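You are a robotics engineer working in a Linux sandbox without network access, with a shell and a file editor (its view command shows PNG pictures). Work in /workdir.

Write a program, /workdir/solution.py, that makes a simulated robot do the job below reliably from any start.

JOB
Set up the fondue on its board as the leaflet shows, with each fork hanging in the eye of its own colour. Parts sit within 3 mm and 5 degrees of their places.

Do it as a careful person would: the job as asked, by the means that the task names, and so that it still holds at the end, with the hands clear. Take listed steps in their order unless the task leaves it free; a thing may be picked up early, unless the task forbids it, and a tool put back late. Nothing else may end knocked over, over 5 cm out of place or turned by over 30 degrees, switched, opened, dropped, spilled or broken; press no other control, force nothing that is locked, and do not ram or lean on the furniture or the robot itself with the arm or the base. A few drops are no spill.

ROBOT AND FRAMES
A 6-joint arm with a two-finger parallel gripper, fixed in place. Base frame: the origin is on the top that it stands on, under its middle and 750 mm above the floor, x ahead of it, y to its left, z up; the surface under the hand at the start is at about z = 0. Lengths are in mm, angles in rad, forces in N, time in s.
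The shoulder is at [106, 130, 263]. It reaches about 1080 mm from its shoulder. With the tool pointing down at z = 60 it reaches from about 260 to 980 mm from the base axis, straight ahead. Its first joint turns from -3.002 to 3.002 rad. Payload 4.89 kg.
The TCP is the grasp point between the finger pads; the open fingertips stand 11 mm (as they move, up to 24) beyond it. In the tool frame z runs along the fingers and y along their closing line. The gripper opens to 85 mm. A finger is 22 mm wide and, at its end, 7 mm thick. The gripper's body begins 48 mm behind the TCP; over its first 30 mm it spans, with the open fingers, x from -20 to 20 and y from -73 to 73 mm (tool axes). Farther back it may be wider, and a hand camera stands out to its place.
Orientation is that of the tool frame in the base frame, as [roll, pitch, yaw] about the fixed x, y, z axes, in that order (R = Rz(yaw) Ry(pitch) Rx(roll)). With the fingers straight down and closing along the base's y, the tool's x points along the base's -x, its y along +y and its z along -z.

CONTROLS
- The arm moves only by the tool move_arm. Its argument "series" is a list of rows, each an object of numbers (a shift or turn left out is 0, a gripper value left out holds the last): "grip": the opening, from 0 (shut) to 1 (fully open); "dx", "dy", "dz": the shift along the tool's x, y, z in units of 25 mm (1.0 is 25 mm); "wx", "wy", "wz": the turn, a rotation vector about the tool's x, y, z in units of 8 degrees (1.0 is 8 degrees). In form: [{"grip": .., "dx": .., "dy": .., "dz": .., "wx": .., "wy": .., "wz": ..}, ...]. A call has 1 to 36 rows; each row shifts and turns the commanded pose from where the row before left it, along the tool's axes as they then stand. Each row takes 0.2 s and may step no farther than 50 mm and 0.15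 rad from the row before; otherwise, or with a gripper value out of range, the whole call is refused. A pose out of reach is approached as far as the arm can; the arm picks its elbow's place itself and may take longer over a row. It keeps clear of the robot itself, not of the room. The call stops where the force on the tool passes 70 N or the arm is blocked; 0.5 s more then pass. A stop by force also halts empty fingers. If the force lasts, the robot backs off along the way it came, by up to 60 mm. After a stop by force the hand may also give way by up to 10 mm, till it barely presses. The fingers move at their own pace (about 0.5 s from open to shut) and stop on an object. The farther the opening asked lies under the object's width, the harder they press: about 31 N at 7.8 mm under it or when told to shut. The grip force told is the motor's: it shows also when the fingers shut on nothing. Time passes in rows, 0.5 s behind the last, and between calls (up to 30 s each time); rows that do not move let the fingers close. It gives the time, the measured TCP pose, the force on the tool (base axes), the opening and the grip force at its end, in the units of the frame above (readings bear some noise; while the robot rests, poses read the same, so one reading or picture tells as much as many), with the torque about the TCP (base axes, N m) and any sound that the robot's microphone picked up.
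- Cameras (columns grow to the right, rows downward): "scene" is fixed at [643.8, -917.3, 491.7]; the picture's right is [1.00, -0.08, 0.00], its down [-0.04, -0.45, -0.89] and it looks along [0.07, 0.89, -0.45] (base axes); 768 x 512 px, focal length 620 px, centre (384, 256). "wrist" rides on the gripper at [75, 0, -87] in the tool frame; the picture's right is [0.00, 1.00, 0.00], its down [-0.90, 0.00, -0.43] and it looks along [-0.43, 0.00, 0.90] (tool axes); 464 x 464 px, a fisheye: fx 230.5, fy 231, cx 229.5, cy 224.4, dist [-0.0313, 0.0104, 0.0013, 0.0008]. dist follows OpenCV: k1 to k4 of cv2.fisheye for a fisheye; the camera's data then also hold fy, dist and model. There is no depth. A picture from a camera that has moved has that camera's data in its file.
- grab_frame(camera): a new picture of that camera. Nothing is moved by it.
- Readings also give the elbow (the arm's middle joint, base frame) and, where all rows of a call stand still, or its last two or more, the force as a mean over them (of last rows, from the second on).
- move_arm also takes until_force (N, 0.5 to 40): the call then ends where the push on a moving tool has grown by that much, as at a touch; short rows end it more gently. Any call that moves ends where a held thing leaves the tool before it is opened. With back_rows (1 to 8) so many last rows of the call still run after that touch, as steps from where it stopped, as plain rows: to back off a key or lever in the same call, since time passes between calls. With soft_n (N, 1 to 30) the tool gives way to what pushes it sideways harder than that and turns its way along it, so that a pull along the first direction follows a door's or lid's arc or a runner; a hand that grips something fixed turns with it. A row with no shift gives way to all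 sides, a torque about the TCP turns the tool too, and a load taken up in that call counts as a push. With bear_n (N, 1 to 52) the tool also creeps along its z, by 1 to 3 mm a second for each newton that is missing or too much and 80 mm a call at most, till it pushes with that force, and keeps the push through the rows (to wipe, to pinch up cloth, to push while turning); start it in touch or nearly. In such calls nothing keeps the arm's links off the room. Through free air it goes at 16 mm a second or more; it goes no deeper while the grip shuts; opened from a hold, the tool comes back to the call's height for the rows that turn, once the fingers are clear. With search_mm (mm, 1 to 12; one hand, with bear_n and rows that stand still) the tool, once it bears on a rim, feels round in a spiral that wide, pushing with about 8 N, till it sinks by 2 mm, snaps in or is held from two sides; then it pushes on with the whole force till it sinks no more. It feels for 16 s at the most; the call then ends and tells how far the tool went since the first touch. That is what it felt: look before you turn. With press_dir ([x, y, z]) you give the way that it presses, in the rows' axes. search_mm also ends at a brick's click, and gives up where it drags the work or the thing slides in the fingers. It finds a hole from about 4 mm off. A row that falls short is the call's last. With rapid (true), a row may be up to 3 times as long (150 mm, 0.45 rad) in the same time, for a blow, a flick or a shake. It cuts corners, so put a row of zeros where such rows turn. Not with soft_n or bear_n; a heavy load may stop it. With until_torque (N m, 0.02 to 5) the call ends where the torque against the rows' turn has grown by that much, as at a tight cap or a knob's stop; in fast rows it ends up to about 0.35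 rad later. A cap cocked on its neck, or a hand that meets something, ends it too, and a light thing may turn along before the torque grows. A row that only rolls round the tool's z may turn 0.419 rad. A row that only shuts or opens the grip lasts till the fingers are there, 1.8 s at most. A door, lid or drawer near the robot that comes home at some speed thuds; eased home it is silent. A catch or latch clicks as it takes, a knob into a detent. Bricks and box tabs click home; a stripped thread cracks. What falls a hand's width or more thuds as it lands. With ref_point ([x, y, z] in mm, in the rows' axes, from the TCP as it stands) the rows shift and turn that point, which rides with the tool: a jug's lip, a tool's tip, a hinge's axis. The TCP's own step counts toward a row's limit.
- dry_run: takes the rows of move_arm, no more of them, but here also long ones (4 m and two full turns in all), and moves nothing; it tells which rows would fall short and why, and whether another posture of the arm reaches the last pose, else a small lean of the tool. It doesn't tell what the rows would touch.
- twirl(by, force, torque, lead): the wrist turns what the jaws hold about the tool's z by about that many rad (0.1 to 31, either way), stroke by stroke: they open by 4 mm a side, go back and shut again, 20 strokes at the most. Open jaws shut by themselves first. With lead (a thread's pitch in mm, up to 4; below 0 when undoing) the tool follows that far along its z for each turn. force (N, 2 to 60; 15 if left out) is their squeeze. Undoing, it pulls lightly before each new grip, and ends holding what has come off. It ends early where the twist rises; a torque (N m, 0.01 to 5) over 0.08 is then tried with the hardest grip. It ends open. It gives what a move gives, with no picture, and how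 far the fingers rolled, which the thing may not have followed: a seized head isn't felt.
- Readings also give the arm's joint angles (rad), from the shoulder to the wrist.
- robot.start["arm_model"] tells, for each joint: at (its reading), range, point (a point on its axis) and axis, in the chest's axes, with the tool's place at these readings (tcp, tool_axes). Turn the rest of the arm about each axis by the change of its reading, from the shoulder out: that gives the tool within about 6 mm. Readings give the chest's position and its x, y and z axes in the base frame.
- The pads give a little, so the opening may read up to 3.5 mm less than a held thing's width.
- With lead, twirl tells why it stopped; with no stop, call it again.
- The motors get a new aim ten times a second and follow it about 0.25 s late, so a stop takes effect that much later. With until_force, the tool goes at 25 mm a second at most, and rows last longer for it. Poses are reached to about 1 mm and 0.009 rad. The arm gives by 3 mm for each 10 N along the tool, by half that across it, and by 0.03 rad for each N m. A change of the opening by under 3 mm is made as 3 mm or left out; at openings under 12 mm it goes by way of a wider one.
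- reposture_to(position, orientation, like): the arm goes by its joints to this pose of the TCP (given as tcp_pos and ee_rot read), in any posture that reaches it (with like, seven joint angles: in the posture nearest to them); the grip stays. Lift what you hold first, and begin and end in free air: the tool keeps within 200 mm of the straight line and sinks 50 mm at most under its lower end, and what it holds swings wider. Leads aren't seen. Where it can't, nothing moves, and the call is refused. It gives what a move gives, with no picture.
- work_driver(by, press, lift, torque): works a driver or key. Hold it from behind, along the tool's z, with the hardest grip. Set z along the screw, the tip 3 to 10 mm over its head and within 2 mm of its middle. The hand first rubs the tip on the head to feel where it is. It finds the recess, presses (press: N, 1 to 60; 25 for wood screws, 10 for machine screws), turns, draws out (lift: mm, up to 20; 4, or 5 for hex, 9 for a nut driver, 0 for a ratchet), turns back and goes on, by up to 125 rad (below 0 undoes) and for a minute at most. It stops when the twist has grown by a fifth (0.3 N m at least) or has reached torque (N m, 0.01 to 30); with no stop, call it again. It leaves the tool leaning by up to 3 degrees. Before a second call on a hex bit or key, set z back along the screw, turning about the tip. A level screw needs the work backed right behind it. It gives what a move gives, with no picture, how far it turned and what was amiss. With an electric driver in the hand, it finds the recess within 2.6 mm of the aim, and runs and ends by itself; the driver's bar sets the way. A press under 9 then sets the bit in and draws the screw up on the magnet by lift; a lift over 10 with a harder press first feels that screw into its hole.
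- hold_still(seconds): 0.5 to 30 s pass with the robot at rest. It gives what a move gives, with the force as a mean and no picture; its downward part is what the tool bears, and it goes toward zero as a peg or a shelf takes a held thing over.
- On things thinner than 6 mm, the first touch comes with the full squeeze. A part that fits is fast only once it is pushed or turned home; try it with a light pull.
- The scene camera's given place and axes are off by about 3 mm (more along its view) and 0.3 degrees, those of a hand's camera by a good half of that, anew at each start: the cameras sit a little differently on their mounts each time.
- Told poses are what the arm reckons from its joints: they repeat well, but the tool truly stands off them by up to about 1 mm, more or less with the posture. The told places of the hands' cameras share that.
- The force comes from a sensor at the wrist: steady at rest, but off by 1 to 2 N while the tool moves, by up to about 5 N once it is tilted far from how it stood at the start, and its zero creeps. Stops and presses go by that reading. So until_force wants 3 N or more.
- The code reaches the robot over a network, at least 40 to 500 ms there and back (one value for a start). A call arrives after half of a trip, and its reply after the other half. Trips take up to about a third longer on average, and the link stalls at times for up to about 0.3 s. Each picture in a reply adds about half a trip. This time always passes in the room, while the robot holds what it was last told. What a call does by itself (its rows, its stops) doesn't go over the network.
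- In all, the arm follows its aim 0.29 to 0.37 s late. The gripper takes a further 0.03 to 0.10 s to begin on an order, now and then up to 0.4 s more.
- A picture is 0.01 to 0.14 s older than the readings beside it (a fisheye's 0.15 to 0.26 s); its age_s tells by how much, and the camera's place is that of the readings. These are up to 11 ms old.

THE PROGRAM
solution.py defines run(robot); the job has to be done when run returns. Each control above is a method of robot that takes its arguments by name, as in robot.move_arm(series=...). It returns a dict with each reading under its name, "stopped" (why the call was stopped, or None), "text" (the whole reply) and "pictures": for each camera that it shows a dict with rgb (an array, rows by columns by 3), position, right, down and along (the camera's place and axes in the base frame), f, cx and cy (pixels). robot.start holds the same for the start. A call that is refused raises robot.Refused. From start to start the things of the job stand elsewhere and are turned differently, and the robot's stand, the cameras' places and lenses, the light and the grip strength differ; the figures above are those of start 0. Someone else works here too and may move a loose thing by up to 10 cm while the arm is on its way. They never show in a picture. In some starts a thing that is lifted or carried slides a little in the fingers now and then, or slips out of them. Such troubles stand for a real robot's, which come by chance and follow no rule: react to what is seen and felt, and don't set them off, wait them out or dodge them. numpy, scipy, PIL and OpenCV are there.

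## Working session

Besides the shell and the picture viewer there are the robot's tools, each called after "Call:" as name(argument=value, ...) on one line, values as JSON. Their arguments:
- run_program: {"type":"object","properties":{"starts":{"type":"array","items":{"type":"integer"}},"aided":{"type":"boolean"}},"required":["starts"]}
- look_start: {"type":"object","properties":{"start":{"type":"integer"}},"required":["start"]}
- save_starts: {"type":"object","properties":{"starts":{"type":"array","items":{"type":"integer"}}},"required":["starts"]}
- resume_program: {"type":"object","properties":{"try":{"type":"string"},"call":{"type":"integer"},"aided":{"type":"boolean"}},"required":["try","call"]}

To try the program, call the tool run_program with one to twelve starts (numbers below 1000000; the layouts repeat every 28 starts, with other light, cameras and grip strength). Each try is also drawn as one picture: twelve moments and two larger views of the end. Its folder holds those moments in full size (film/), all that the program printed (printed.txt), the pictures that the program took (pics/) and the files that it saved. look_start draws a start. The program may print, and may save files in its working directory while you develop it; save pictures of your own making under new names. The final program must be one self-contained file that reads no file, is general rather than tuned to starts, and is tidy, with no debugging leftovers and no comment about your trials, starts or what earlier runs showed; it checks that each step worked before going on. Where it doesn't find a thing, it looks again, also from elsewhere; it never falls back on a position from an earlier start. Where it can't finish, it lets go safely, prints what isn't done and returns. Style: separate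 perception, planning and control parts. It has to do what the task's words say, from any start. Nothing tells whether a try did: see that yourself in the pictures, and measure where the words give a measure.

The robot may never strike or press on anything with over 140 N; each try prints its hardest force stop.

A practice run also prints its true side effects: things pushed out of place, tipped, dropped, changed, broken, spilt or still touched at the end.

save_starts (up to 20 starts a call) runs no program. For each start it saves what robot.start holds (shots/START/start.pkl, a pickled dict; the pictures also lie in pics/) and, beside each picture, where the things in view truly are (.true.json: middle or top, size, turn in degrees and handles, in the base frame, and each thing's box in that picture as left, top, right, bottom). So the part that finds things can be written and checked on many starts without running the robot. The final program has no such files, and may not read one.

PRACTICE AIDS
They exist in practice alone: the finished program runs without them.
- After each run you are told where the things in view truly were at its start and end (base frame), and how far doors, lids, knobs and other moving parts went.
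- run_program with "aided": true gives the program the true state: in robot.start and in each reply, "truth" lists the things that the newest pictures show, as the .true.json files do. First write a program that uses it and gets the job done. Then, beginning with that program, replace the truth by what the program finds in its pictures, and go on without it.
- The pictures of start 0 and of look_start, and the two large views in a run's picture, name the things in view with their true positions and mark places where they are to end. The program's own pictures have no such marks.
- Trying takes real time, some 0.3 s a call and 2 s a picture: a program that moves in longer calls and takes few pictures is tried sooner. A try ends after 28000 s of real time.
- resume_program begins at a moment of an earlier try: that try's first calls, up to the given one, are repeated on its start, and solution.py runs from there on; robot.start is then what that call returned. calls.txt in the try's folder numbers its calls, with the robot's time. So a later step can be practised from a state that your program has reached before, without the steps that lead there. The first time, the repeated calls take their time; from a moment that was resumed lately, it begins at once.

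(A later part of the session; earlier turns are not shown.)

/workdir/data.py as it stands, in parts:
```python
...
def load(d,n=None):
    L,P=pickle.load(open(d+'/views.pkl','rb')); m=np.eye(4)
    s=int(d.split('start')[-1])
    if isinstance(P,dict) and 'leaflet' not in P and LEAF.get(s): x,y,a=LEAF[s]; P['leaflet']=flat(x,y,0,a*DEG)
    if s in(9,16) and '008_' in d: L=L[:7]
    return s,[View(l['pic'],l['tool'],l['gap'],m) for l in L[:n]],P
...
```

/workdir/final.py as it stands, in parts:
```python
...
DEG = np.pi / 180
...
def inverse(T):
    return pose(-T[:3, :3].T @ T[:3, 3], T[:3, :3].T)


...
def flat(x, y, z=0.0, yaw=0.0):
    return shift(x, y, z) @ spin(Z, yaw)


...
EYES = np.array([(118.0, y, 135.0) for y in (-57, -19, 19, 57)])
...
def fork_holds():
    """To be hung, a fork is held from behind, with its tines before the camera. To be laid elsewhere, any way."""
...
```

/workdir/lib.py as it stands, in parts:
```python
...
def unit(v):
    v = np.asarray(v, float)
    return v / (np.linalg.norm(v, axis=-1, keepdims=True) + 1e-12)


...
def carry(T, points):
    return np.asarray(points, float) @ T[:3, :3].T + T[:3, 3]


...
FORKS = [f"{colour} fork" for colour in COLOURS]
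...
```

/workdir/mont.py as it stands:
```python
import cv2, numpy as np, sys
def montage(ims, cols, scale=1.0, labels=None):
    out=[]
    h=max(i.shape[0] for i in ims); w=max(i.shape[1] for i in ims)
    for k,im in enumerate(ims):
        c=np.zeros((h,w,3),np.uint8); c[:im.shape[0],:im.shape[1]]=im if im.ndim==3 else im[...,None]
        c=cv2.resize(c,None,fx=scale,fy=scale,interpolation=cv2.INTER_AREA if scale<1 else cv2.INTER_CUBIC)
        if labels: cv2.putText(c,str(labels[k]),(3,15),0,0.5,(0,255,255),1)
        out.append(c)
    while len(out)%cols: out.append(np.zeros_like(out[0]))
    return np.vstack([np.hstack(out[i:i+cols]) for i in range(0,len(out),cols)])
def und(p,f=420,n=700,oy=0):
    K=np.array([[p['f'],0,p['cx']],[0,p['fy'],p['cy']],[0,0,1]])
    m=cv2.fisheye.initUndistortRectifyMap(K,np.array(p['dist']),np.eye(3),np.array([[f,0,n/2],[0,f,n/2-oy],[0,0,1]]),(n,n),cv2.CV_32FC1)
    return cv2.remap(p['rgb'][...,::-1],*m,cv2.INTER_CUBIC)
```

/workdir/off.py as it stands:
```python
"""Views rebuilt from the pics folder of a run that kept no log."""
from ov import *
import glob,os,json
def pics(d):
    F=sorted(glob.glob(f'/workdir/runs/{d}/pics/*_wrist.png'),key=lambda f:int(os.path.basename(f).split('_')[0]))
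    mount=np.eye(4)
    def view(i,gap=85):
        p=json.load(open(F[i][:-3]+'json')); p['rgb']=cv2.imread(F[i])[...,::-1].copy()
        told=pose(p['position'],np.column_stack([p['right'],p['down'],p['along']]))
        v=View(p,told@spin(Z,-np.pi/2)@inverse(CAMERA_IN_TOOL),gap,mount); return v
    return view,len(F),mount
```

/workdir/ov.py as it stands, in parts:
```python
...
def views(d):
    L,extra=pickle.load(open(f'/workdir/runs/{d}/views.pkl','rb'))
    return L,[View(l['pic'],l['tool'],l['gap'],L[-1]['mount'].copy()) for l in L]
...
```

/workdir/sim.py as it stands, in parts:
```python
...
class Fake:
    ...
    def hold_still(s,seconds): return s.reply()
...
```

```bash
cd /workdir && cp solution.py final_v28.py && cat > solution.py <<'E'
import json
def run(robot):
    r = robot.grab_frame(camera="wrist")
    print({k: r.get(k) for k in ("tcp_pos", "ee_rot", "finger_gap", "contact_force")})
    s = robot.grab_frame(camera="scene")
    for t in r["truth"]:
        if t["name"] in ("fondue fork", "fondue board"): print(json.dumps(t))
E
cat ov.py | head -60; grep -h "fork short" runs/02[2-5]*/printed.txt | head -20; grep -l "fork short" runs/0*/printed.txt; grep -h " lower .* fork" runs/02[2-5]*/events.txt | awk '{print $6}' | sort -n | uniq -c | awk '{printf "%s:%s ",$2,$1}'
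```

```text
from lib import *
from mont import montage
EC=['red','yellow','green','blue']
def views(d):
    L,extra=pickle.load(open(f'/workdir/runs/{d}/views.pkl','rb'))
    return L,[View(l['pic'],l['tool'],l['gap'],L[-1]['mount'].copy()) for l in L]
def overlay(v,items,centre=None,half=110,scale=3):
    """items: (shape,T,others)"""
    tr=[Trace(v,*it) for it in items]
    if centre is None: c=(tr[0].pixels.max(0)+tr[0].pixels.min(0))/2 if len(tr[0]) else np.array([230,230])
    else: c=v.project(np.array(centre,float))
    x0,y0=np.clip(c-half,0,464-2*half).astype(int)
    im=cv2.resize(np.ascontiguousarray(v.rgb[y0:y0+2*half,x0:x0+2*half,::-1]).astype(np.uint8),None,fx=scale,fy=scale,interpolation=cv2.INTER_CUBIC)
    for t,col in zip(tr,[(255,0,255),(255,255,0),(0,255,0),(0,0,255)]*4):
        for p in t.pixels:
            q=(p-(x0,y0)+0.5)*scale-0.5; cv2.circle(im,(int(q[0]*16),int(q[1]*16)),16,col,-1,cv2.LINE_AA,4)
    return im
def world_of(l):
    w=World(); w.eye_colours=EC; w.shapes[BOARD]=board_shape(EC); w.poses=dict(l['world']); return w
if __name__=='__main__':
    import sys
    L,V=views(sys.argv[1]); ims=[]; lab=[]
    half=int(sys.argv[2]); scale=500/(2*half)
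    for a in sys.argv[3:]:
        i=int(a.split(':')[0]); nxt=L[min(i+1,len(L)-1)]; w=world_of(nxt); l=L[i]
        n=[k for k in w.poses if a.split(':')[1] in k][0] if ':' in a else l['held']
        T=l['tool']@nxt['in_hand'] if l['held']==n and nxt['held']==n else w.poses[n]
        w.poses[n]=T
        ims.append(overlay(V[i],[(w.shapes[n],T,w.solids(n)),(w.shapes[BOARD],w.poses[BOARD],w.solids(BOARD))],half=half,scale=scale)); lab.append(a)
    cv2.imwrite('v/a.png',montage(ims,3,1.0,lab))
-2.0:1 -1.9:3 -1.8:1 -1.7:1 -1.6:1 -1.5:1 -1.4:2 -1.2:2 -1.1:1 -0.9:3 -0.8:1 -0.7:5 -0.6:7 -0.5:7 -0.4:11 -0.3:17 -0.2:16 -0.1:21 -0.0:8 0.0:9 0.1:17 0.2:15 0.3:9 0.4:7 0.5:7 0.6:7 0.7:5 0.8:3 0.9:1 1.0:3 1.2:2 1.3:1 1.6:1 2.0:1 2.1:2 2.5:1 4.8:1 8.3:1 10.1:1 10.2:1 10.4:1 10.5:1 10.9:1 11.1:1 11.2:1 11.5:1 12.2:1 12.4:1 
```

Call:
resume_program(try="028_start1015", call=386, aided=true)

```text
start 1015: the program ran to its end; ended at 695 s after 2 calls; force stops 0; side effects: fondue fork blue is still touched; picture: runs/029_start1015/film.png
truly, at the start (base frame, mm): fondue board middle [645.0, 69.0, 68.0], turned 49.0 degrees; burner cup middle [1077.0, 217.0, 12.0], turned 160.0 degrees; fuel tin middle [668.0, -141.0, 20.0], turned -106.0 degrees; flame ring middle [754.0, -44.0, 8.0], turned 41.0 degrees; snuffer middle [838.0, 57.0, 16.0], turned 16.0 degrees; iron stand middle [931.0, 139.0, 43.0], turned -138.0 degrees; fondue pot middle [861.0, 306.0, 36.0], turned 131.0 degrees; pot lid middle [430.0, -131.0, 20.0], turned 49.0 degrees; fondue fork middle [574.0, -324.0, 20.0], turned -54.0 degrees; fondue fork middle [552.0, -295.0, 20.0], turned -54.0 degrees; fondue fork middle [531.0, -266.0, 20.0], turned -54.0 degrees; fondue fork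 middle [510.0, -237.0, 20.0], turned -54.0 degrees; fork rest middle [540.0, -282.0, 12.0], turned -144.0 degrees
truly, at the end (base frame, mm): fondue board middle [645.0, 69.0, 68.0], turned 49.0 degrees; burner cup middle [606.0, 24.0, 30.0], turned 76.0 degrees; fuel tin middle [606.0, 23.0, 42.0], turned -100.0 degrees; flame ring middle [606.0, 23.0, 58.0], turned 42.0 degrees; snuffer middle [717.0, 75.0, 34.0], turned 40.0 degrees; iron stand middle [606.0, 24.0, 61.0], turned 168.0 degrees; fondue pot middle [629.0, 4.0, 133.0], turned 50.0 degrees; pot lid middle [606.0, 25.0, 182.0], turned 84.0 degrees; fondue fork middle [708.0, 171.0, 113.0], turned 99.0 degrees; fondue fork middle [765.0, 121.0, 113.0], turned 25.0 degrees; fondue fork middle [674.0, 194.0, 251.0], turned 110.0 degrees; fondue fork middle [736.0, 145.0, 113.0], turned 85.0 degrees; leaflet middle [571.0, 343.0, 133.0], turned 39.0 degrees
{'tcp_pos': None, 'ee_rot': None, 'finger_gap': None, 'contact_force': None}
{"name": "fondue board", "centre": [645.0, 69.0, 68.0], "size": [300.0, 180.0, 135.0], "yaw": 49.0, "tilt": 0, "foot_top_z": [0.0, 135.0]}
{"name": "fondue fork", "centre": [708.0, 171.0, 113.0], "size": [14.0, 14.0, 176.0], "yaw": 99.0, "tilt": 0, "foot_top_z": [25.0, 201.0]}
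{"name": "fondue fork", "centre": [765.0, 121.0, 113.0], "size": [14.0, 14.0, 176.0], "yaw": 25.0, "tilt": 0, "foot_top_z": [25.0, 201.0]}
{"name": "fondue fork", "centre": [674.0, 194.0, 251.0], "size": [14.0, 14.0, 176.0], "yaw": 110.0, "tilt": 3, "foot_top_z": [162.0, 339.0]}
{"name": "fondue fork", "centre": [736.0, 145.0, 113.0], "size": [14.0, 14.0, 176.0], "yaw": 85.0, "tilt": 0, "foot_top_z": [25.0, 201.0]}
```

```bash
cd /workdir && cp final_v28.py solution.py && cat mont.py && cat > f1.py <<'E'
from ov import *
import glob,os
out=[]
for f in sorted(glob.glob('runs/0*/views.pkl')):
    d=f.split('/')[1]
    if int(d[:3])<16: continue
    try: L,_=pickle.load(open(f,'rb'))
    except Exception as e: print(d,e); continue
    ev_=open(f'runs/{d}/events.txt').read().split('\n')
    for i,l in enumerate(L):
        if l.get('held') in FORKS:
            low=[e for e in ev_ if e.startswith(f'{i} ') and ' lower ' in e]
            out.append(dict(run=d,i=i,low=[e.split()[5] for e in low],**l))
pickle.dump(out,open('forkviews.pkl','wb'))
print(len(out),sum(o['truth'] is not None for o in out))
for k,o in enumerate(out):
    T=o['tool']@o['in_hand']; s=''
    if o['truth']:
        m=carry(T,(0,0,-22)); t=min([t for t in o['truth'] if t['name']=='fondue fork'],key=lambda t:np.linalg.norm(t['centre']-m)); e=np.array(t['centre'])-m
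        way=unit(np.cross(Z,o['tool'][:3,1])); s=f"along {e@way:.1f} across {e@o['tool'][:3,1]:.1f} z {e[2]:.1f} tilt {t['tilt']}"
        if abs(e@way)>2 or abs(e[2])>3 or t['tilt']>1: print(k,o['run'],o['i'],o['held'],o['low'],s)
    elif o['low'] and (len(o['low'])>1 or abs(float(o['low'][0]))>3): print(k,o['run'],o['i'],o['held'],o['low'])
E
python3 f1.py
```

```text
import cv2, numpy as np, sys
def montage(ims, cols, scale=1.0, labels=None):
    out=[]
    h=max(i.shape[0] for i in ims); w=max(i.shape[1] for i in ims)
    for k,im in enumerate(ims):
        c=np.zeros((h,w,3),np.uint8); c[:im.shape[0],:im.shape[1]]=im if im.ndim==3 else im[...,None]
        c=cv2.resize(c,None,fx=scale,fy=scale,interpolation=cv2.INTER_AREA if scale<1 else cv2.INTER_CUBIC)
        if labels: cv2.putText(c,str(labels[k]),(3,15),0,0.5,(0,255,255),1)
        out.append(c)
    while len(out)%cols: out.append(np.zeros_like(out[0]))
    return np.vstack([np.hstack(out[i:i+cols]) for i in range(0,len(out),cols)])
def und(p,f=420,n=700,oy=0):
    K=np.array([[p['f'],0,p['cx']],[0,p['fy'],p['cy']],[0,0,1]])
    m=cv2.fisheye.initUndistortRectifyMap(K,np.array(p['dist']),np.eye(3),np.array([[f,0,n/2],[0,f,n/2-oy],[0,0,1]]),(n,n),cv2.CV_32FC1)
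    return cv2.remap(p['rgb'][...,::-1],*m,cv2.INTER_CUBIC)
418 418
0 016_start47 86 red fork [] along -0.8 across -0.3 z -0.3 tilt 90
4 016_start47 95 yellow fork [] along -1.3 across -0.1 z 0.6 tilt 90
5 016_start47 96 yellow fork ['-1.7'] along -0.8 across -0.4 z 0.7 tilt 87
6 016_start47 100 yellow fork [] along 0.3 across 0.2 z 0.2 tilt 90
10 016_start47 107 green fork [] along -0.0 across -0.4 z -0.0 tilt 90
14 016_start47 114 blue fork [] along -3.5 across 0.2 z 0.3 tilt 90
15 016_start47 115 blue fork ['-9.1'] along -3.9 across -0.1 z 9.1 tilt 90
16 016_start47 119 blue fork [] along 0.3 across 0.6 z 0.2 tilt 90
17 016_start47 120 blue fork ['-0.0'] along 0.7 across -0.0 z -0.1 tilt 90
18 016_start47 124 blue fork [] along 0.5 across 0.4 z 0.1 tilt 90
22 016_start57 72 red fork [] along 1.0 across -1.3 z -0.0 tilt 90
23 016_start57 73 red fork ['-2.4'] along 0.8 across 0.1 z 2.4 tilt 90
24 016_start57 77 red fork [] along 0.1 across 0.9 z -0.2 tilt 90
28 016_start57 84 yellow fork [] along -2.9 across -0.2 z -0.2 tilt 90
29 016_start57 85 yellow fork ['-1.3'] along -2.5 across 0.0 z 0.4 tilt 87
30 016_start57 89 yellow fork [] along 0.3 across -0.4 z -0.2 tilt 90
33 016_start57 92 yellow fork ['0.4'] along 2.7 across 1.1 z -0.5 tilt 3
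34 016_start57 98 green fork [] along 1.0 across -0.4 z 0.1 tilt 90
35 016_start57 99 green fork ['-0.1'] along 1.2 across -0.2 z 0.1 tilt 90
36 016_start57 103 green fork [] along -0.2 across 1.2 z 0.0 tilt 90
39 016_start57 106 green fork ['-0.1'] along 2.0 across 0.2 z -0.1 tilt 2
40 016_start57 110 blue fork [] along 0.5 across 0.3 z 0.5 tilt 90
41 016_start57 111 blue fork ['-0.1'] along 0.8 across -0.3 z 0.1 tilt 90
42 016_start57 115 blue fork [] along -0.4 across 0.0 z 0.2 tilt 90
46 016_start59 90 red fork [] along 0.4 across -0.4 z 0.2 tilt 90
47 016_start59 91 red fork ['0.0'] along -0.2 across -1.5 z -0.1 tilt 90
48 016_start59 95 red fork [] along 0.6 across 0.5 z 0.5 tilt 90
52 016_start59 102 yellow fork [] along -1.2 across -0.1 z -0.2 tilt 90
53 016_start59 103 yellow fork ['-1.5'] along -0.8 across -0.2 z 0.5 tilt 87
54 016_start59 107 yellow fork [] along 0.4 across 1.4 z 0.2 tilt 90
57 016_start59 110 yellow fork ['-0.5'] along -2.2 across -0.1 z -0.4 tilt 1
58 016_start59 114 green fork [] along 0.1 across -0.1 z -0.1 tilt 90
59 016_start59 115 green fork ['-0.4'] along -0.6 across 0.1 z 0.6 tilt 90
60 016_start59 119 green fork [] along 0.7 across 0.1 z 0.3 tilt 90
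64 016_start59 126 blue fork [] along -0.2 across -0.6 z 0.6 tilt 90
65 016_start59 127 blue fork ['0.1'] along 0.6 across -0.1 z -0.2 tilt 90
66 016_start59 131 blue fork [] along 0.8 across -0.1 z 0.6 tilt 90
67 016_start59 132 blue fork [] along -2.1 across 0.5 z -1.1 tilt 1
68 016_start59 133 blue fork [] along -2.3 across 0.1 z -0.8 tilt 1
70 016_start60 86 red fork [] along 0.3 across 0.7 z 0.2 tilt 90
74 016_start60 93 yellow fork [] along 0.4 across -0.5 z -0.1 tilt 90
78 016_start60 100 green fork [] along -0.3 across -0.6 z -0.1 tilt 90
82 016_start60 109 blue fork [] along -0.4 across -0.1 z -0.2 tilt 90
86 016_start61 66 red fork [] along -0.4 across -0.5 z 0.1 tilt 90
87 016_start61 67 red fork ['-0.3'] along -0.5 across -0.0 z 0.3 tilt 90
88 016_start61 71 red fork [] along 1.2 across 0.8 z 0.5 tilt 90
92 016_start61 78 yellow fork [] along -0.1 across -0.7 z 0.1 tilt 90
93 016_start61 79 yellow fork ['-0.6'] along -0.2 across -0.2 z 0.7 tilt 90
94 016_start61 85 yellow fork [] along 0.7 across 0.0 z 0.4 tilt 90
98 016_start61 94 green fork [] along -0.3 across -0.5 z 0.0 tilt 90
99 016_start61 95 green fork ['-0.6'] along 0.4 across -0.1 z 0.7 tilt 90
100 016_start61 99 green fork [] along -0.2 across 0.1 z 0.2 tilt 90
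104 016_start61 106 blue fork [] along -0.0 across 0.1 z -0.0 tilt 90
105 016_start61 107 blue fork ['-0.7'] along 0.2 across -0.3 z 0.7 tilt 90
106 016_start61 111 blue fork [] along 0.4 across 0.2 z 0.5 tilt 90
110 016_start63 77 red fork [] along 0.6 across -0.3 z 0.3 tilt 90
114 016_start63 86 yellow fork [] along 0.0 across -0.2 z 0.2 tilt 90
118 016_start63 93 green fork [] along 0.4 across -0.1 z -0.3 tilt 90
122 016_start63 100 blue fork [] along 0.4 across -0.2 z 0.7 tilt 90
126 016_start64 81 red fork [] along -0.2 across -0.4 z -0.4 tilt 90
127 016_start64 82 red fork ['-1.8'] along 0.1 across 0.1 z 1.7 tilt 90
128 016_start64 86 red fork [] along 1.3 across -0.4 z -0.4 tilt 90
132 016_start64 93 yellow fork [] along -0.1 across -0.4 z -0.1 tilt 90
133 016_start64 94 yellow fork ['-0.1'] along -0.3 across -0.6 z 0.0 tilt 90
134 016_start64 98 yellow fork [] along 0.3 across -0.3 z 0.5 tilt 90
138 016_start64 105 green fork [] along 0.2 across -0.2 z 0.5 tilt 90
139 016_start64 106 green fork ['0.0'] along -0.3 across -0.1 z -0.1 tilt 90
140 016_start64 110 green fork [] along 0.6 across 0.3 z -0.0 tilt 90
144 016_start64 117 blue fork [] along 0.3 across -0.1 z -0.1 tilt 90
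145 016_start64 118 blue fork ['-0.2'] along 0.1 across -0.1 z 0.3 tilt 90
146 016_start64 122 blue fork [] along 1.3 across 0.1 z -0.0 tilt 90
149 016_start64 125 blue fork ['0.5'] along -1.5 across 0.8 z -0.6 tilt 2
150 016_start65 68 red fork [] along -0.0 across -0.9 z 0.3 tilt 90
151 016_start65 69 red fork ['0.3'] along 0.1 across -1.1 z -0.2 tilt 90
152 016_start65 73 red fork [] along 0.0 across 0.2 z 0.6 tilt 90
155 016_start65 76 red fork ['-14.8'] along -1.9 across 0.1 z -0.8 tilt 3
156 016_start65 77 red fork [] along -0.7 across 0.3 z 16.0 tilt 2
157 016_start65 78 red fork [] along -1.2 across 0.1 z 15.7 tilt 2
158 016_start65 79 red fork ['94.4'] along 16.7 across -0.2 z 15.8 tilt 2
159 016_start65 80 red fork ['-10.3'] along -16.0 across -0.0 z 16.3 tilt 88
160 016_start65 84 red fork [] along -15.7 across 0.2 z -0.1 tilt 90
161 016_start65 85 red fork [] along 15.4 across 0.8 z 16.2 tilt 1
162 016_start65 86 red fork [] along 15.0 across 0.4 z 15.7 tilt 1
163 016_start65 87 red fork ['92.5'] along 15.3 across 0.3 z 15.7 tilt 1
164 016_start65 88 red fork [] along 15.4 across 0.5 z 16.1 tilt 0
165 016_start65 89 red fork [] along 15.4 across 0.8 z 16.5 tilt 1
166 016_start65 90 red fork ['92.3'] along 15.3 across 0.7 z 15.9 tilt 1
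167 016_start65 91 red fork ['-8.3'] along -16.0 across 0.3 z 15.3 tilt 90
168 016_start65 95 red fork [] along -15.1 across 0.8 z -0.4 tilt 90
169 016_start65 96 red fork [] along 12.7 across 0.3 z 15.0 tilt 1
170 016_start65 97 red fork [] along 13.3 across 0.3 z 15.4 tilt 1
171 016_start65 98 red fork ['93.2'] along 12.9 across -0.0 z 15.0 tilt 0
172 016_start65 99 red fork [] along 17.1 across 0.1 z 15.8 tilt 1
173 016_start65 100 red fork [] along 16.7 across -0.1 z 15.0 tilt 0
174 016_start65 101 red fork ['92.9'] along 25.3 across 0.4 z 15.3 tilt 1
175 016_start65 102 red fork ['-27.9'] along -15.8 across 0.7 z 24.8 tilt 91
176 016_start65 106 red fork [] along -15.7 across 0.8 z 0.1 tilt 90
177 016_start65 107 red fork [] along 14.5 across 0.9 z 14.6 tilt 2
178 016_start65 108 red fork [] along 15.0 across 0.2 z 15.1 tilt 1
179 016_start65 109 red fork ['93.4'] along 14.9 across 1.1 z 14.8 tilt 1
180 016_start65 110 red fork [] along 14.2 across 1.1 z 15.2 tilt 1
181 016_start65 111 red fork [] along 14.4 across 1.3 z 14.9 tilt 1
182 016_start65 112 red fork ['93.4'] along 14.5 across 0.3 z 14.8 tilt 1
183 016_start65 113 red fork ['-34.9'] along -15.2 across 0.6 z 14.3 tilt 91
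184 016_start65 117 red fork [] along -16.7 across 1.1 z -0.6 tilt 90
185 016_start65 118 red fork [] along 14.4 across 0.7 z 16.6 tilt 1
186 016_start65 119 red fork [] along 14.7 across 0.8 z 15.6 tilt 1
187 016_start65 120 red fork ['92.0'] along 14.4 across 0.4 z 16.2 tilt 1
188 016_start65 121 red fork [] along 14.8 across 0.3 z 16.5 tilt 1
189 016_start65 122 red fork [] along 14.4 across 0.1 z 15.9 tilt 1
190 016_start65 123 red fork ['92.1'] along 22.8 across 0.7 z 16.2 tilt 1
191 016_start65 124 red fork ['-9.0'] along -16.3 across 0.6 z 22.9 tilt 91
192 016_start65 128 red fork [] along -10.9 across 0.7 z 0.7 tilt 90
193 016_start65 129 red fork [] along 0.3 across 0.5 z 10.2 tilt 1
194 016_start65 130 red fork [] along 0.7 across 0.7 z 10.6 tilt 1
195 016_start65 131 red fork ['-9.5'] along 0.1 across 0.2 z 9.7 tilt 1
196 016_start65 132 red fork [] along 0.5 across 0.4 z 9.7 tilt 1
197 016_start65 133 red fork [] along 0.3 across 0.6 z 10.5 tilt 1
198 016_start65 134 red fork ['97.8'] along 14.4 across 0.2 z 10.4 tilt 0
199 016_start65 135 red fork ['-8.7'] along -10.6 across 0.7 z 16.8 tilt 90
200 016_start65 139 red fork [] along -8.4 across 0.7 z -0.4 tilt 90
201 016_start65 140 red fork [] along 25.4 across 0.3 z 8.3 tilt 1
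202 016_start65 141 red fork [] along 25.2 across 1.0 z 9.1 tilt 1
203 016_start65 142 red fork ['100.0'] along 25.8 across 0.5 z 8.2 tilt 1
204 016_start65 143 red fork [] along 25.6 across 0.4 z 8.6 tilt 0
205 016_start65 144 red fork [] along 25.5 across 0.6 z 8.4 tilt 1
206 016_start65 145 red fork ['99.7'] along 25.3 across 0.8 z 8.5 tilt 1
207 016_start65 146 red fork ['-10.4'] along -8.8 across -0.1 z 25.4 tilt 90
208 016_start65 150 red fork [] along -0.6 across 0.3 z -0.6 tilt 90
212 016_start65 154 red fork [] along 0.2 across 0.1 z 16.2 tilt 1
213 016_start65 155 red fork [] along 5.6 across -0.3 z 15.8 tilt 0
214 016_start65 156 red fork ['92.1'] along 17.5 across 0.2 z 16.2 tilt 1
237 017_start71 61 green fork ['0.4'] along 2.2 across -0.3 z -0.2 tilt 1
238 017_start71 67 blue fork ['2.9'] along 2.4 across -0.1 z -0.2 tilt 1
```

```bash
cd /workdir && cat > f2.py <<'E'
from off import *
import re
O=pickle.load(open('forkviews.pkl','rb'))
H=[(k,o) for k,o in enumerate(O) if (o['tool']@o['in_hand'])[2,2]>0.95 and int(o['run'][:3])>=17]
print(len(H))
sel=[(k,o) for k,o in H if o['low'] and abs(float(o['low'][0]))>3][:6]+H[::17][:10]
ims=[];lab=[]
def crop(rgb): return cv2.resize(np.ascontiguousarray(rgb[20:370,190:270,::-1]).astype(np.uint8),None,fx=3,fy=3,interpolation=cv2.INTER_CUBIC)
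for k,o in sel[:14]:
    ims.append(crop(o['pic']['rgb'])); lab.append(f"{k} {o['low']}")
for d,i in (('028_start1015',68),('028_start1019',56)):
    view,n,m=pics(d); ims.append(crop(view(i).rgb)); lab.append(d[-4:])
cv2.imwrite('v/a.png',montage(ims[:6]+ims[-2:],8,1.0,lab[:6]+lab[-2:])); cv2.imwrite('v/b.png',montage(ims[6:14],8,1.0,lab[6:14]))
for k,o in H:
    T=o['tool']@o['in_hand']; m=carry(T,(0,0,-22)); t=min([t for t in o['truth'] if t['name']=='fondue fork'],key=lambda t:np.linalg.norm(t['centre']-m)); e=np.array(t['centre'])-m
    way=unit(np.cross(Z,o['tool'][:3,1]))
    if abs(e@way)>1.5 or abs(e[2])>1.5 or t['tilt']>1: print(k,o['run'],o['i'],o['held'],o['low'],f"along {e@way:.1f} across {e@o['tool'][:3,1]:.1f} z {e[2]:.1f} tilt {t['tilt']}")
print({tuple(o['in_hand'][:3,2].round(1)) for k,o in H})
E
python3 f2.py
```

```text
203
237 017_start71 61 green fork ['0.4'] along 2.2 across -0.3 z -0.2 tilt 1
238 017_start71 67 blue fork ['2.9'] along 2.4 across -0.1 z -0.2 tilt 1
245 018_start66 68 green fork ['-0.4'] along 1.6 across 0.1 z 0.5 tilt 0
257 018_start77 65 green fork ['10.8'] along -0.2 across -0.1 z 1.5 tilt 0
258 018_start77 72 blue fork ['2.4'] along -0.7 across 0.6 z -2.1 tilt 0
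294 022_start110 51 red fork ['-0.4'] along 1.6 across -0.3 z 0.7 tilt 0
297 022_start110 63 blue fork ['-0.6'] along 1.6 across 1.0 z 0.2 tilt 0
309 022_start74 69 blue fork ['2.1'] along -1.7 across 0.1 z 0.5 tilt 1
344 024_start105 68 green fork ['2.0'] along -0.8 across -0.0 z -1.8 tilt 0
348 024_start121 63 green fork ['1.6'] along 0.0 across -0.3 z -1.8 tilt 0
410 025_start136 48 red fork ['-1.2'] along -0.1 across 0.3 z 1.8 tilt 1
412 025_start136 56 green fork ['-0.9'] along 0.1 across 0.3 z 1.6 tilt 0
{(np.float64(-0.8), np.float64(0.0), np.float64(-0.6)), (np.float64(-0.9), np.float64(0.0), np.float64(-0.4)), (np.float64(-0.7), np.float64(0.0), np.float64(-0.7))}
```

View /workdir/v/a.png

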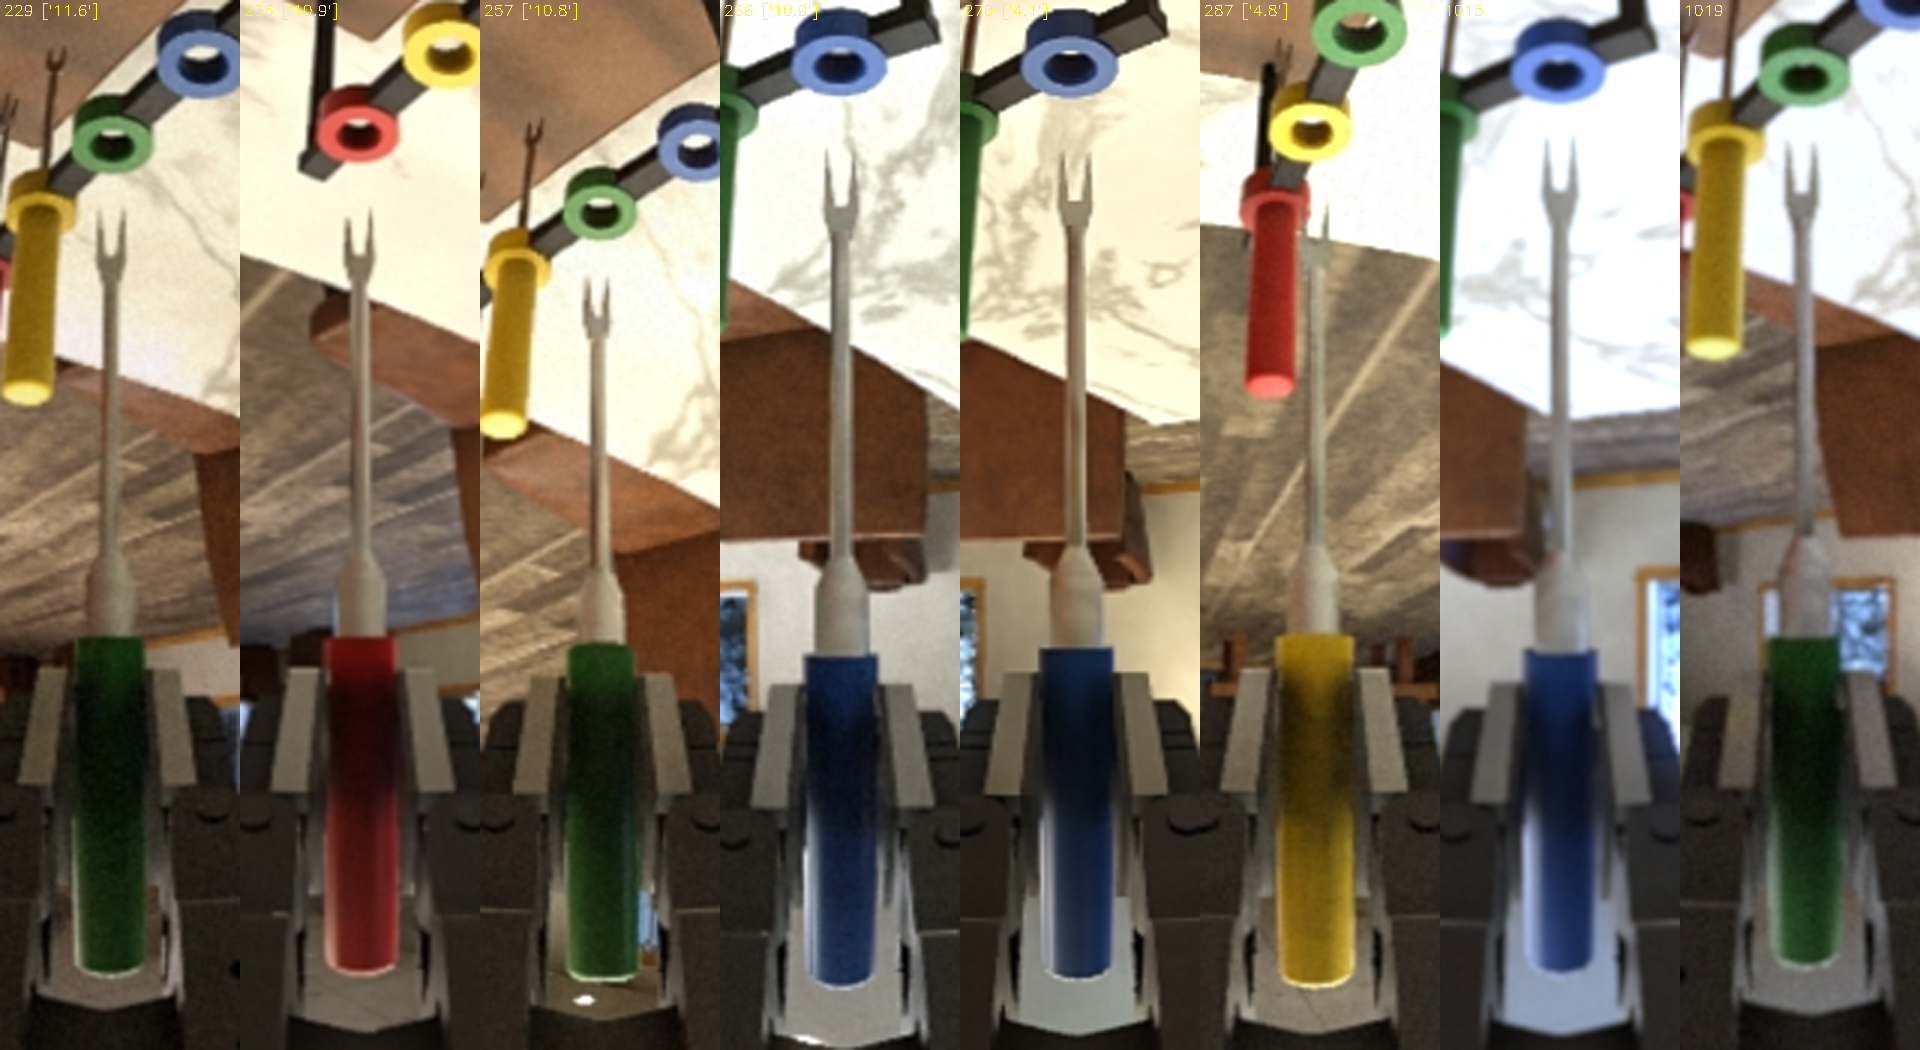

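View /workdir/v/b.png

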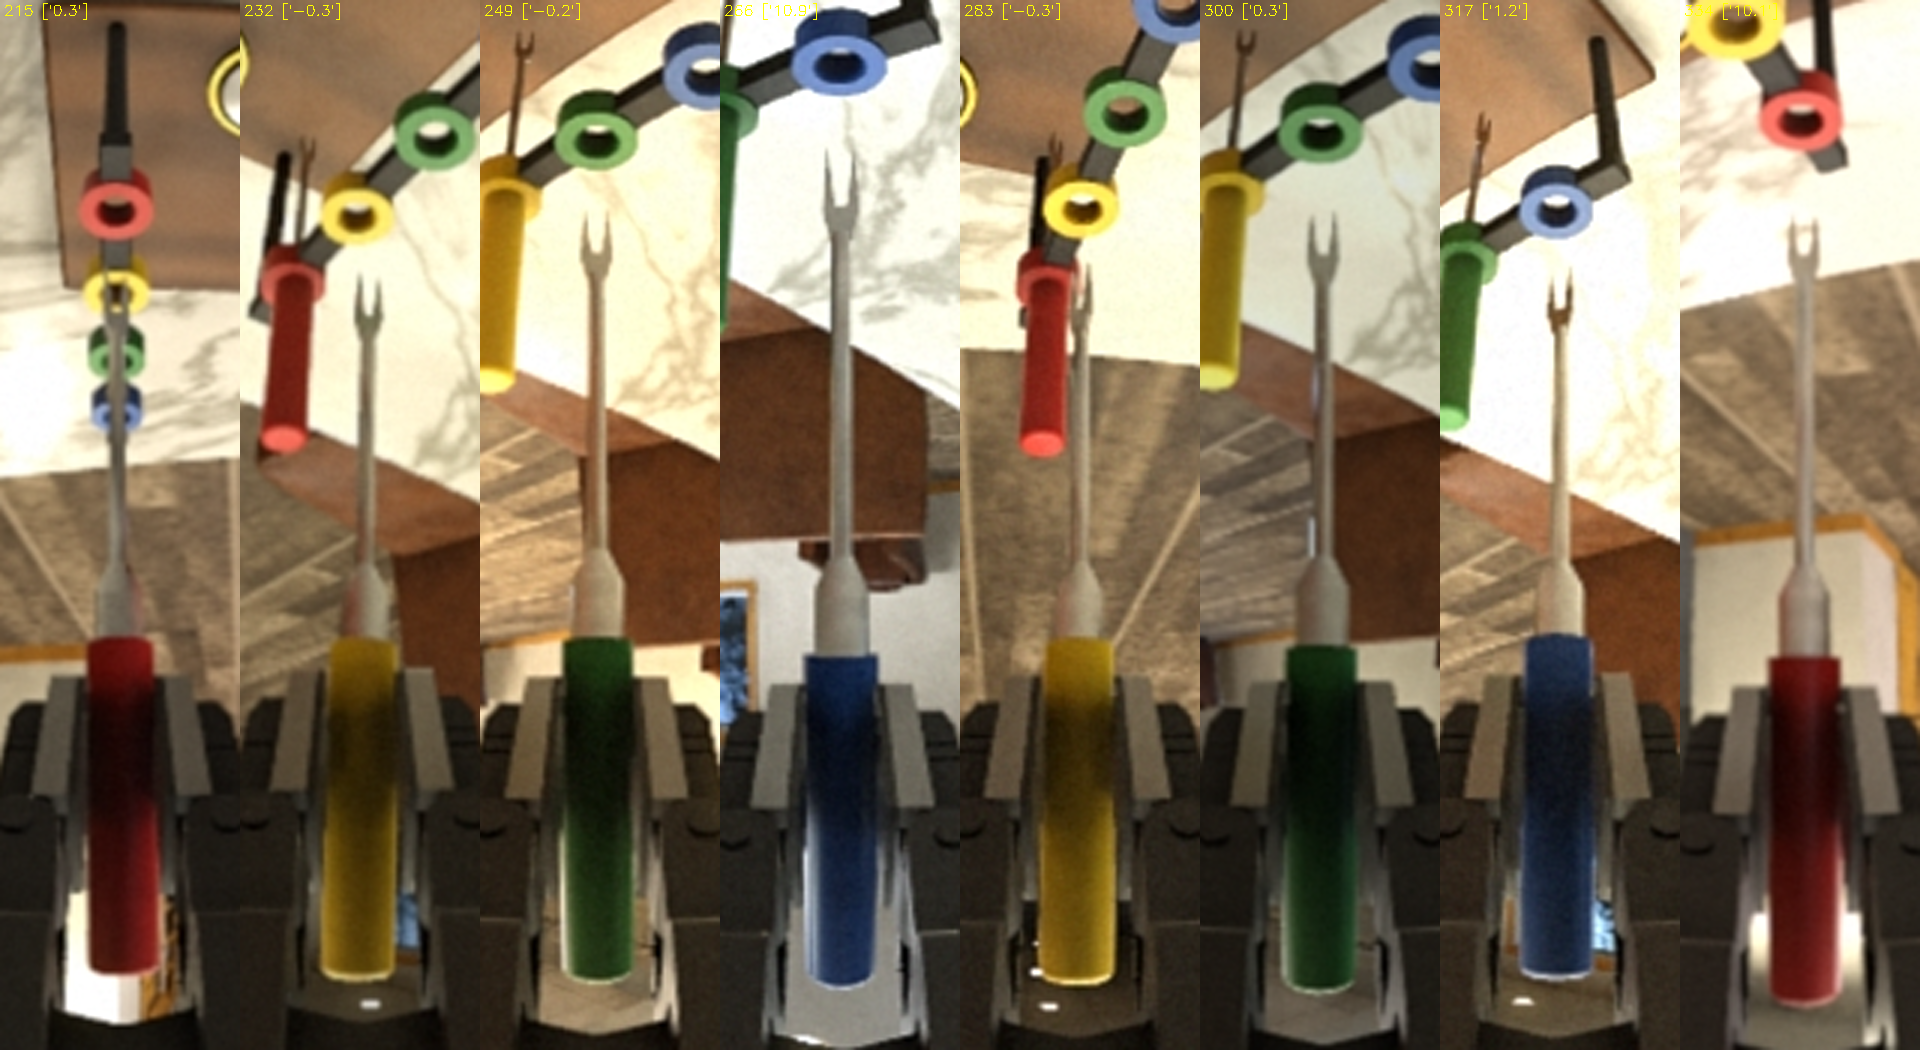

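```bash
cd /workdir && grep -n "CAMERA_IN_TOOL" final.py | head -3; cat > f3.py <<'E'
from off import *
for d,idx,b in (('028_start1015',(57,60,64,67,68,69),(645,69,49)),('028_start1019',(48,52,55,56,57,60),(637,24,50))):
    view,n,m=pics(d); B=flat(b[0],b[1],0,b[2]*DEG)
    for i in idx:
        v=view(i); T=v.tool
        print(d,i,'tcp',T[:3,3].round(1),'lean',round(np.degrees(np.arccos(-T[2,2])),2),'y tilt',round(np.degrees(np.arcsin(T[2,1])),2))
        for h in fork_holds()[:6]:
            F=T@inverse(h.tool)
            if F[2,2]>np.cos(4*DEG):
                e=carry(B,EYES); k=np.linalg.norm(e[:,:2]-F[:2,3],axis=1).argmin(); way=unit(np.cross(Z,T[:3,1]))
                tip=carry(F,(0,0,-110))
                print('     hold cost',round(h.cost,2),'tilt',round(np.degrees(np.arccos(F[2,2])),2),'shoulder-eye',(F[:3,3]-e[k]).round(1),'tip along',round((tip-e[k])@way,1),'way',way.round(2))
E
python3 f3.py; python3 - <<'E'
import pickle,numpy as np
O=pickle.load(open('/workdir/forkviews.pkl','rb'))
for k in (266,270): 
    o=O[k]; print(o['run'],o['tool'][:3,3],np.degrees(np.arccos(-o['tool'][2,2])),o['in_hand'].round(2),o['gap'])
E
```

```text
1530:CAMERA_IN_TOOL = pose((75, 0, -87)) @ spin(Y, -25.4 * DEG)
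1536:    return camera @ inverse(CAMERA_IN_TOOL)
028_start1015 57 tcp [747.4 135.6 270.1] lean 0.69 y tilt 0.01
028_start1015 60 tcp [717.9 148.4 300. ] lean 55.21 y tilt -0.23
     hold cost 0.21 tilt nan shoulder-eye [ -1.6   1.3 137.5] tip along 1.3 way [-1.    0.08  0.  ]
     hold cost 1.11 tilt nan shoulder-eye [  2.9   0.9 137.5] tip along -3.2 way [-1.    0.08  0.  ]
028_start1015 64 tcp [686.7 169.2 301.3] lean 55.59 y tilt 0.32
     hold cost 0.21 tilt 0.8 shoulder-eye [ -4.1   1.  138.9] tip along 2.8 way [-0.99 -0.13  0.  ]
     hold cost 1.11 tilt 0.8 shoulder-eye [  0.4   1.6 138.9] tip along -1.7 way [-0.99 -0.13  0.  ]
028_start1015 67 tcp [ 479.  -303.1   75.1] lean 25.11 y tilt 0.06
028_start1015 68 tcp [661.3 189.9 296.4] lean 64.7 y tilt 0.04
     hold cost 0.51 tilt 0.29 shoulder-eye [ -1.6   0.2 136.9] tip along 2.0 way [-0.95 -0.33  0.  ]
     hold cost 1.41 tilt 0.29 shoulder-eye [  2.7   1.6 136.9] tip along -2.5 way [-0.95 -0.33  0.  ]
028_start1015 69 tcp [584.1 164.  212.8] lean 64.87 y tilt -0.17
     hold cost 0.51 tilt nan shoulder-eye [-78.6 -25.9  53.3] tip along 83.0 way [-0.95 -0.32  0.  ]
     hold cost 1.41 tilt nan shoulder-eye [-74.3 -24.4  53.3] tip along 78.5 way [-0.95 -0.32  0.  ]
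028_start1019 48 tcp [737.2  77.6 302.8] lean 55.57 y tilt 0.46
     hold cost 0.21 tilt 0.65 shoulder-eye [ -1.8  -1.1 140.3] tip along 0.7 way [-1.    0.07  0.  ]
     hold cost 1.11 tilt 0.65 shoulder-eye [  2.6  -1.4 140.4] tip along -3.8 way [-1.    0.07  0.  ]
028_start1019 52 tcp [707.6 104.  302. ] lean 55.41 y tilt 0.01
     hold cost 0.21 tilt 0.7 shoulder-eye [ -2.4   0.8 139.5] tip along 1.7 way [-1.    0.06  0.  ]
     hold cost 1.11 tilt 0.7 shoulder-eye [  2.1   0.6 139.6] tip along -2.8 way [-1.    0.06  0.  ]
028_start1019 55 tcp [ 511.1 -397.    76. ] lean 24.57 y tilt -0.01
028_start1019 56 tcp [677.3 127.9 295.5] lean 64.58 y tilt -0.23
     hold cost 0.51 tilt 0.42 shoulder-eye [ -3.6   0.1 135.9] tip along 4.4 way [-1.    0.06  0.  ]
     hold cost 1.41 tilt 0.42 shoulder-eye [  0.9  -0.2 135.9] tip along -0.1 way [-1.    0.06  0.  ]
028_start1019 57 tcp [606.5 132.2 195.8] lean 64.65 y tilt 0.14
     hold cost 0.51 tilt 0.35 shoulder-eye [-45.2 -19.9  36.3] tip along 44.5 way [-1.    0.06  0.  ]
     hold cost 1.41 tilt 0.35 shoulder-eye [-40.7 -20.2  36.2] tip along 40.0 way [-1.    0.06  0.  ]
028_start1019 60 tcp [652.8 147.  295.9] lean 64.24 y tilt -0.07
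     hold cost 0.51 tilt 0.67 shoulder-eye [  0.8  -1.7 136.3] tip along 0.9 way [-0.99 -0.14  0.  ]
     hold cost 1.41 tilt 0.67 shoulder-eye [  5.2  -1.1 136.2] tip along -3.6 way [-0.99 -0.14  0.  ]
018_start79 [703.9 115.9 298.1] 64.68710995924009 [[ 0.    0.42 -0.91 14.43]
 [ 1.   -0.    0.   -0.  ]
 [ 0.   -0.91 -0.42 26.31]
 [ 0.    0.    0.    1.  ]] 14.0
018_start80 [649.  177.8 294.4] 64.40299203121141 [[ 0.    0.43 -0.9  14.35]
 [ 1.   -0.    0.   -0.  ]
 [ 0.   -0.9  -0.43 26.32]
 [ 0.    0.    0.    1.  ]] 13.9/workdir/f3.py:12: RuntimeWarning: invalid value encountered in arccos
  print('     hold cost',round(h.cost,2),'tilt',round(np.degrees(np.arccos(F[2,2])),2),'shoulder-eye',(F[:3,3]-e[k]).round(1),'tip along',round((tip-e[k])@way,1),'way',way.round(2))
```

```bash
cd /workdir && cat > diag.py <<'E'
import json
def run(robot):
    h = robot.hold_still(seconds=0.5)
    print({k: h.get(k) for k in ("tcp_pos", "ee_rot", "finger_gap", "finger_force")})
    r = robot.grab_frame(camera="wrist")
    for t in r["truth"]:
        if t["name"] in ("fondue fork",): print(json.dumps(t))
E
cp diag.py solution.py; sed -n 296,336p runs/028_start1019/calls.txt | tr '\n' ';'
```

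```text
296 590.4 s grab_frame;297 593.8 s move_arm;298 595.2 s hold_still;299 595.6 s grab_frame;300 599.2 s move_arm;301 601.1 s move_arm;302 603.1 s move_arm;303 604.7 s hold_still;304 608.0 s dry_run;305 615.8 s move_arm;306 617.3 s hold_still;307 617.7 s grab_frame;308 619.5 s move_arm;309 622.1 s move_arm;310 623.6 s move_arm;311 625.1 s move_arm;312 626.5 s move_arm;313 628.5 s move_arm;314 630.0 s hold_still;315 631.9 s move_arm;316 633.6 s move_arm;317 635.2 s move_arm;318 636.7 s move_arm;319 638.1 s move_arm;320 639.6 s move_arm;321 641.6 s move_arm;322 643.1 s hold_still;323 645.0 s move_arm;324 646.7 s move_arm;325 648.3 s move_arm;326 649.8 s move_arm;327 651.3 s move_arm;328 652.7 s move_arm;329 660.2 s move_arm;330 661.8 s hold_still;331 663.6 s move_arm;332 666.1 s move_arm;333 667.5 s hold_still;334 668.0 s grab_frame;335 670.0 s dry_run;336 676.2 s move_arm;
```

Call:
resume_program(try="028_start1015", call=381, aided=true)

```text
start 1015: the program ran to its end; ended at 682 s after 2 calls; force stops 0; side effects: fondue fork blue is still touched; picture: runs/030_start1015/film.png
truly, at the start (base frame, mm): fondue board middle [645.0, 69.0, 68.0], turned 49.0 degrees; burner cup middle [1077.0, 217.0, 12.0], turned 160.0 degrees; fuel tin middle [668.0, -141.0, 20.0], turned -106.0 degrees; flame ring middle [754.0, -44.0, 8.0], turned 41.0 degrees; snuffer middle [838.0, 57.0, 16.0], turned 16.0 degrees; iron stand middle [931.0, 139.0, 43.0], turned -138.0 degrees; fondue pot middle [861.0, 306.0, 36.0], turned 131.0 degrees; pot lid middle [430.0, -131.0, 20.0], turned 49.0 degrees; fondue fork middle [574.0, -324.0, 20.0], turned -54.0 degrees; fondue fork middle [552.0, -295.0, 20.0], turned -54.0 degrees; fondue fork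 middle [531.0, -266.0, 20.0], turned -54.0 degrees; fondue fork middle [510.0, -237.0, 20.0], turned -54.0 degrees; fork rest middle [540.0, -282.0, 12.0], turned -144.0 degrees
truly, at the end (base frame, mm): fondue board middle [645.0, 69.0, 68.0], turned 49.0 degrees; burner cup middle [606.0, 24.0, 30.0], turned 76.0 degrees; fuel tin middle [606.0, 23.0, 42.0], turned -100.0 degrees; flame ring middle [606.0, 23.0, 58.0], turned 42.0 degrees; snuffer middle [717.0, 75.0, 34.0], turned 40.0 degrees; iron stand middle [606.0, 24.0, 61.0], turned 168.0 degrees; fondue pot middle [629.0, 4.0, 133.0], turned 50.0 degrees; pot lid middle [606.0, 25.0, 182.0], turned 84.0 degrees; fondue fork middle [708.0, 171.0, 113.0], turned 99.0 degrees; fondue fork middle [765.0, 121.0, 113.0], turned 25.0 degrees; fondue fork middle [531.0, -266.0, 50.0], turned -54.0 degrees; fondue fork middle [736.0, 145.0, 113.0], turned 85.0 degrees; fork rest middle [540.0, -282.0, 12.0], turned -144.0 degrees
{'tcp_pos': [493.6, -293.1, 67.7], 'ee_rot': [-3.14, -0.44, 0.627], 'finger_gap': 13.9, 'finger_force': 19.8}
{"name": "fondue fork", "centre": [708.0, 171.0, 113.0], "size": [14.0, 14.0, 176.0], "yaw": 99.0, "tilt": 0, "foot_top_z": [25.0, 201.0]}
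{"name": "fondue fork", "centre": [765.0, 121.0, 113.0], "size": [14.0, 14.0, 176.0], "yaw": 25.0, "tilt": 0, "foot_top_z": [25.0, 201.0]}
{"name": "fondue fork", "centre": [531.0, -266.0, 50.0], "size": [14.0, 14.0, 176.0], "yaw": -54.0, "tilt": 90, "foot_top_z": [43.0, 57.0]}
{"name": "fondue fork", "centre": [736.0, 145.0, 113.0], "size": [14.0, 14.0, 176.0], "yaw": 85.0, "tilt": 0, "foot_top_z": [25.0, 201.0]}
```

Call:
resume_program(try="028_start1019", call=307, aided=true)

```text
start 1019: the program ran to its end; ended at 620 s after 2 calls; force stops 0; side effects: fondue fork green is still touched; picture: runs/031_start1019/film.png
truly, at the start (base frame, mm): fondue board middle [637.0, 24.0, 68.0], turned 50.0 degrees; burner cup middle [1047.0, 345.0, 12.0], turned 174.0 degrees; fuel tin middle [900.0, 43.0, 20.0], turned 56.0 degrees; flame ring middle [765.0, -79.0, 8.0], turned 59.0 degrees; snuffer middle [714.0, -149.0, 16.0], turned 24.0 degrees; iron stand middle [971.0, 139.0, 43.0], turned 52.0 degrees; fondue pot middle [850.0, 292.0, 36.0], turned 155.0 degrees; pot lid middle [353.0, -77.0, 20.0], turned 80.0 degrees; fondue fork middle [562.0, -357.0, 20.0], turned -53.0 degrees; fondue fork middle [540.0, -329.0, 20.0], turned -53.0 degrees; fondue fork middle [518.0, -300.0, 20.0], turned -53.0 degrees; fondue fork middle [496.0, -272.0, 20.0], turned -53.0 degrees; fork rest middle [527.0, -316.0, 12.0], turned -143.0 degrees
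truly, at the end (base frame, mm): fondue board middle [637.0, 24.0, 68.0], turned 50.0 degrees; burner cup middle [598.0, -23.0, 30.0], turned -154.0 degrees; fuel tin middle [599.0, -23.0, 42.0], turned 23.0 degrees; flame ring middle [598.0, -23.0, 58.0], turned 61.0 degrees; snuffer middle [708.0, 31.0, 34.0], turned 56.0 degrees; iron stand middle [598.0, -23.0, 61.0], turned 50.0 degrees; fondue pot middle [622.0, -41.0, 133.0], turned 51.0 degrees; pot lid middle [598.0, -23.0, 182.0], turned 106.0 degrees; fondue fork middle [692.0, 127.0, 249.0], turned 87.0 degrees; fondue fork middle [756.0, 78.0, 113.0], turned 87.0 degrees; fondue fork middle [518.0, -300.0, 20.0], turned -53.0 degrees; fondue fork middle [727.0, 102.0, 113.0], turned 87.0 degrees
{'tcp_pos': [677.9, 128.4, 296.2], 'ee_rot': [-3.134, 1.127, 3.086], 'finger_gap': 14.0, 'finger_force': 28.6}
{"name": "fondue fork", "centre": [692.0, 126.0, 249.0], "size": [14.0, 14.0, 176.0], "yaw": 87.0, "tilt": 1, "foot_top_z": [161.0, 337.0]}
{"name": "fondue fork", "centre": [756.0, 78.0, 113.0], "size": [14.0, 14.0, 176.0], "yaw": 87.0, "tilt": 0, "foot_top_z": [25.0, 201.0]}
{"name": "fondue fork", "centre": [518.0, -300.0, 20.0], "size": [14.0, 14.0, 176.0], "yaw": -53.0, "tilt": 90, "foot_top_z": [13.0, 27.0]}
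{"name": "fondue fork", "centre": [727.0, 102.0, 113.0], "size": [14.0, 14.0, 176.0], "yaw": 87.0, "tilt": 0, "foot_top_z": [25.0, 201.0]}
```

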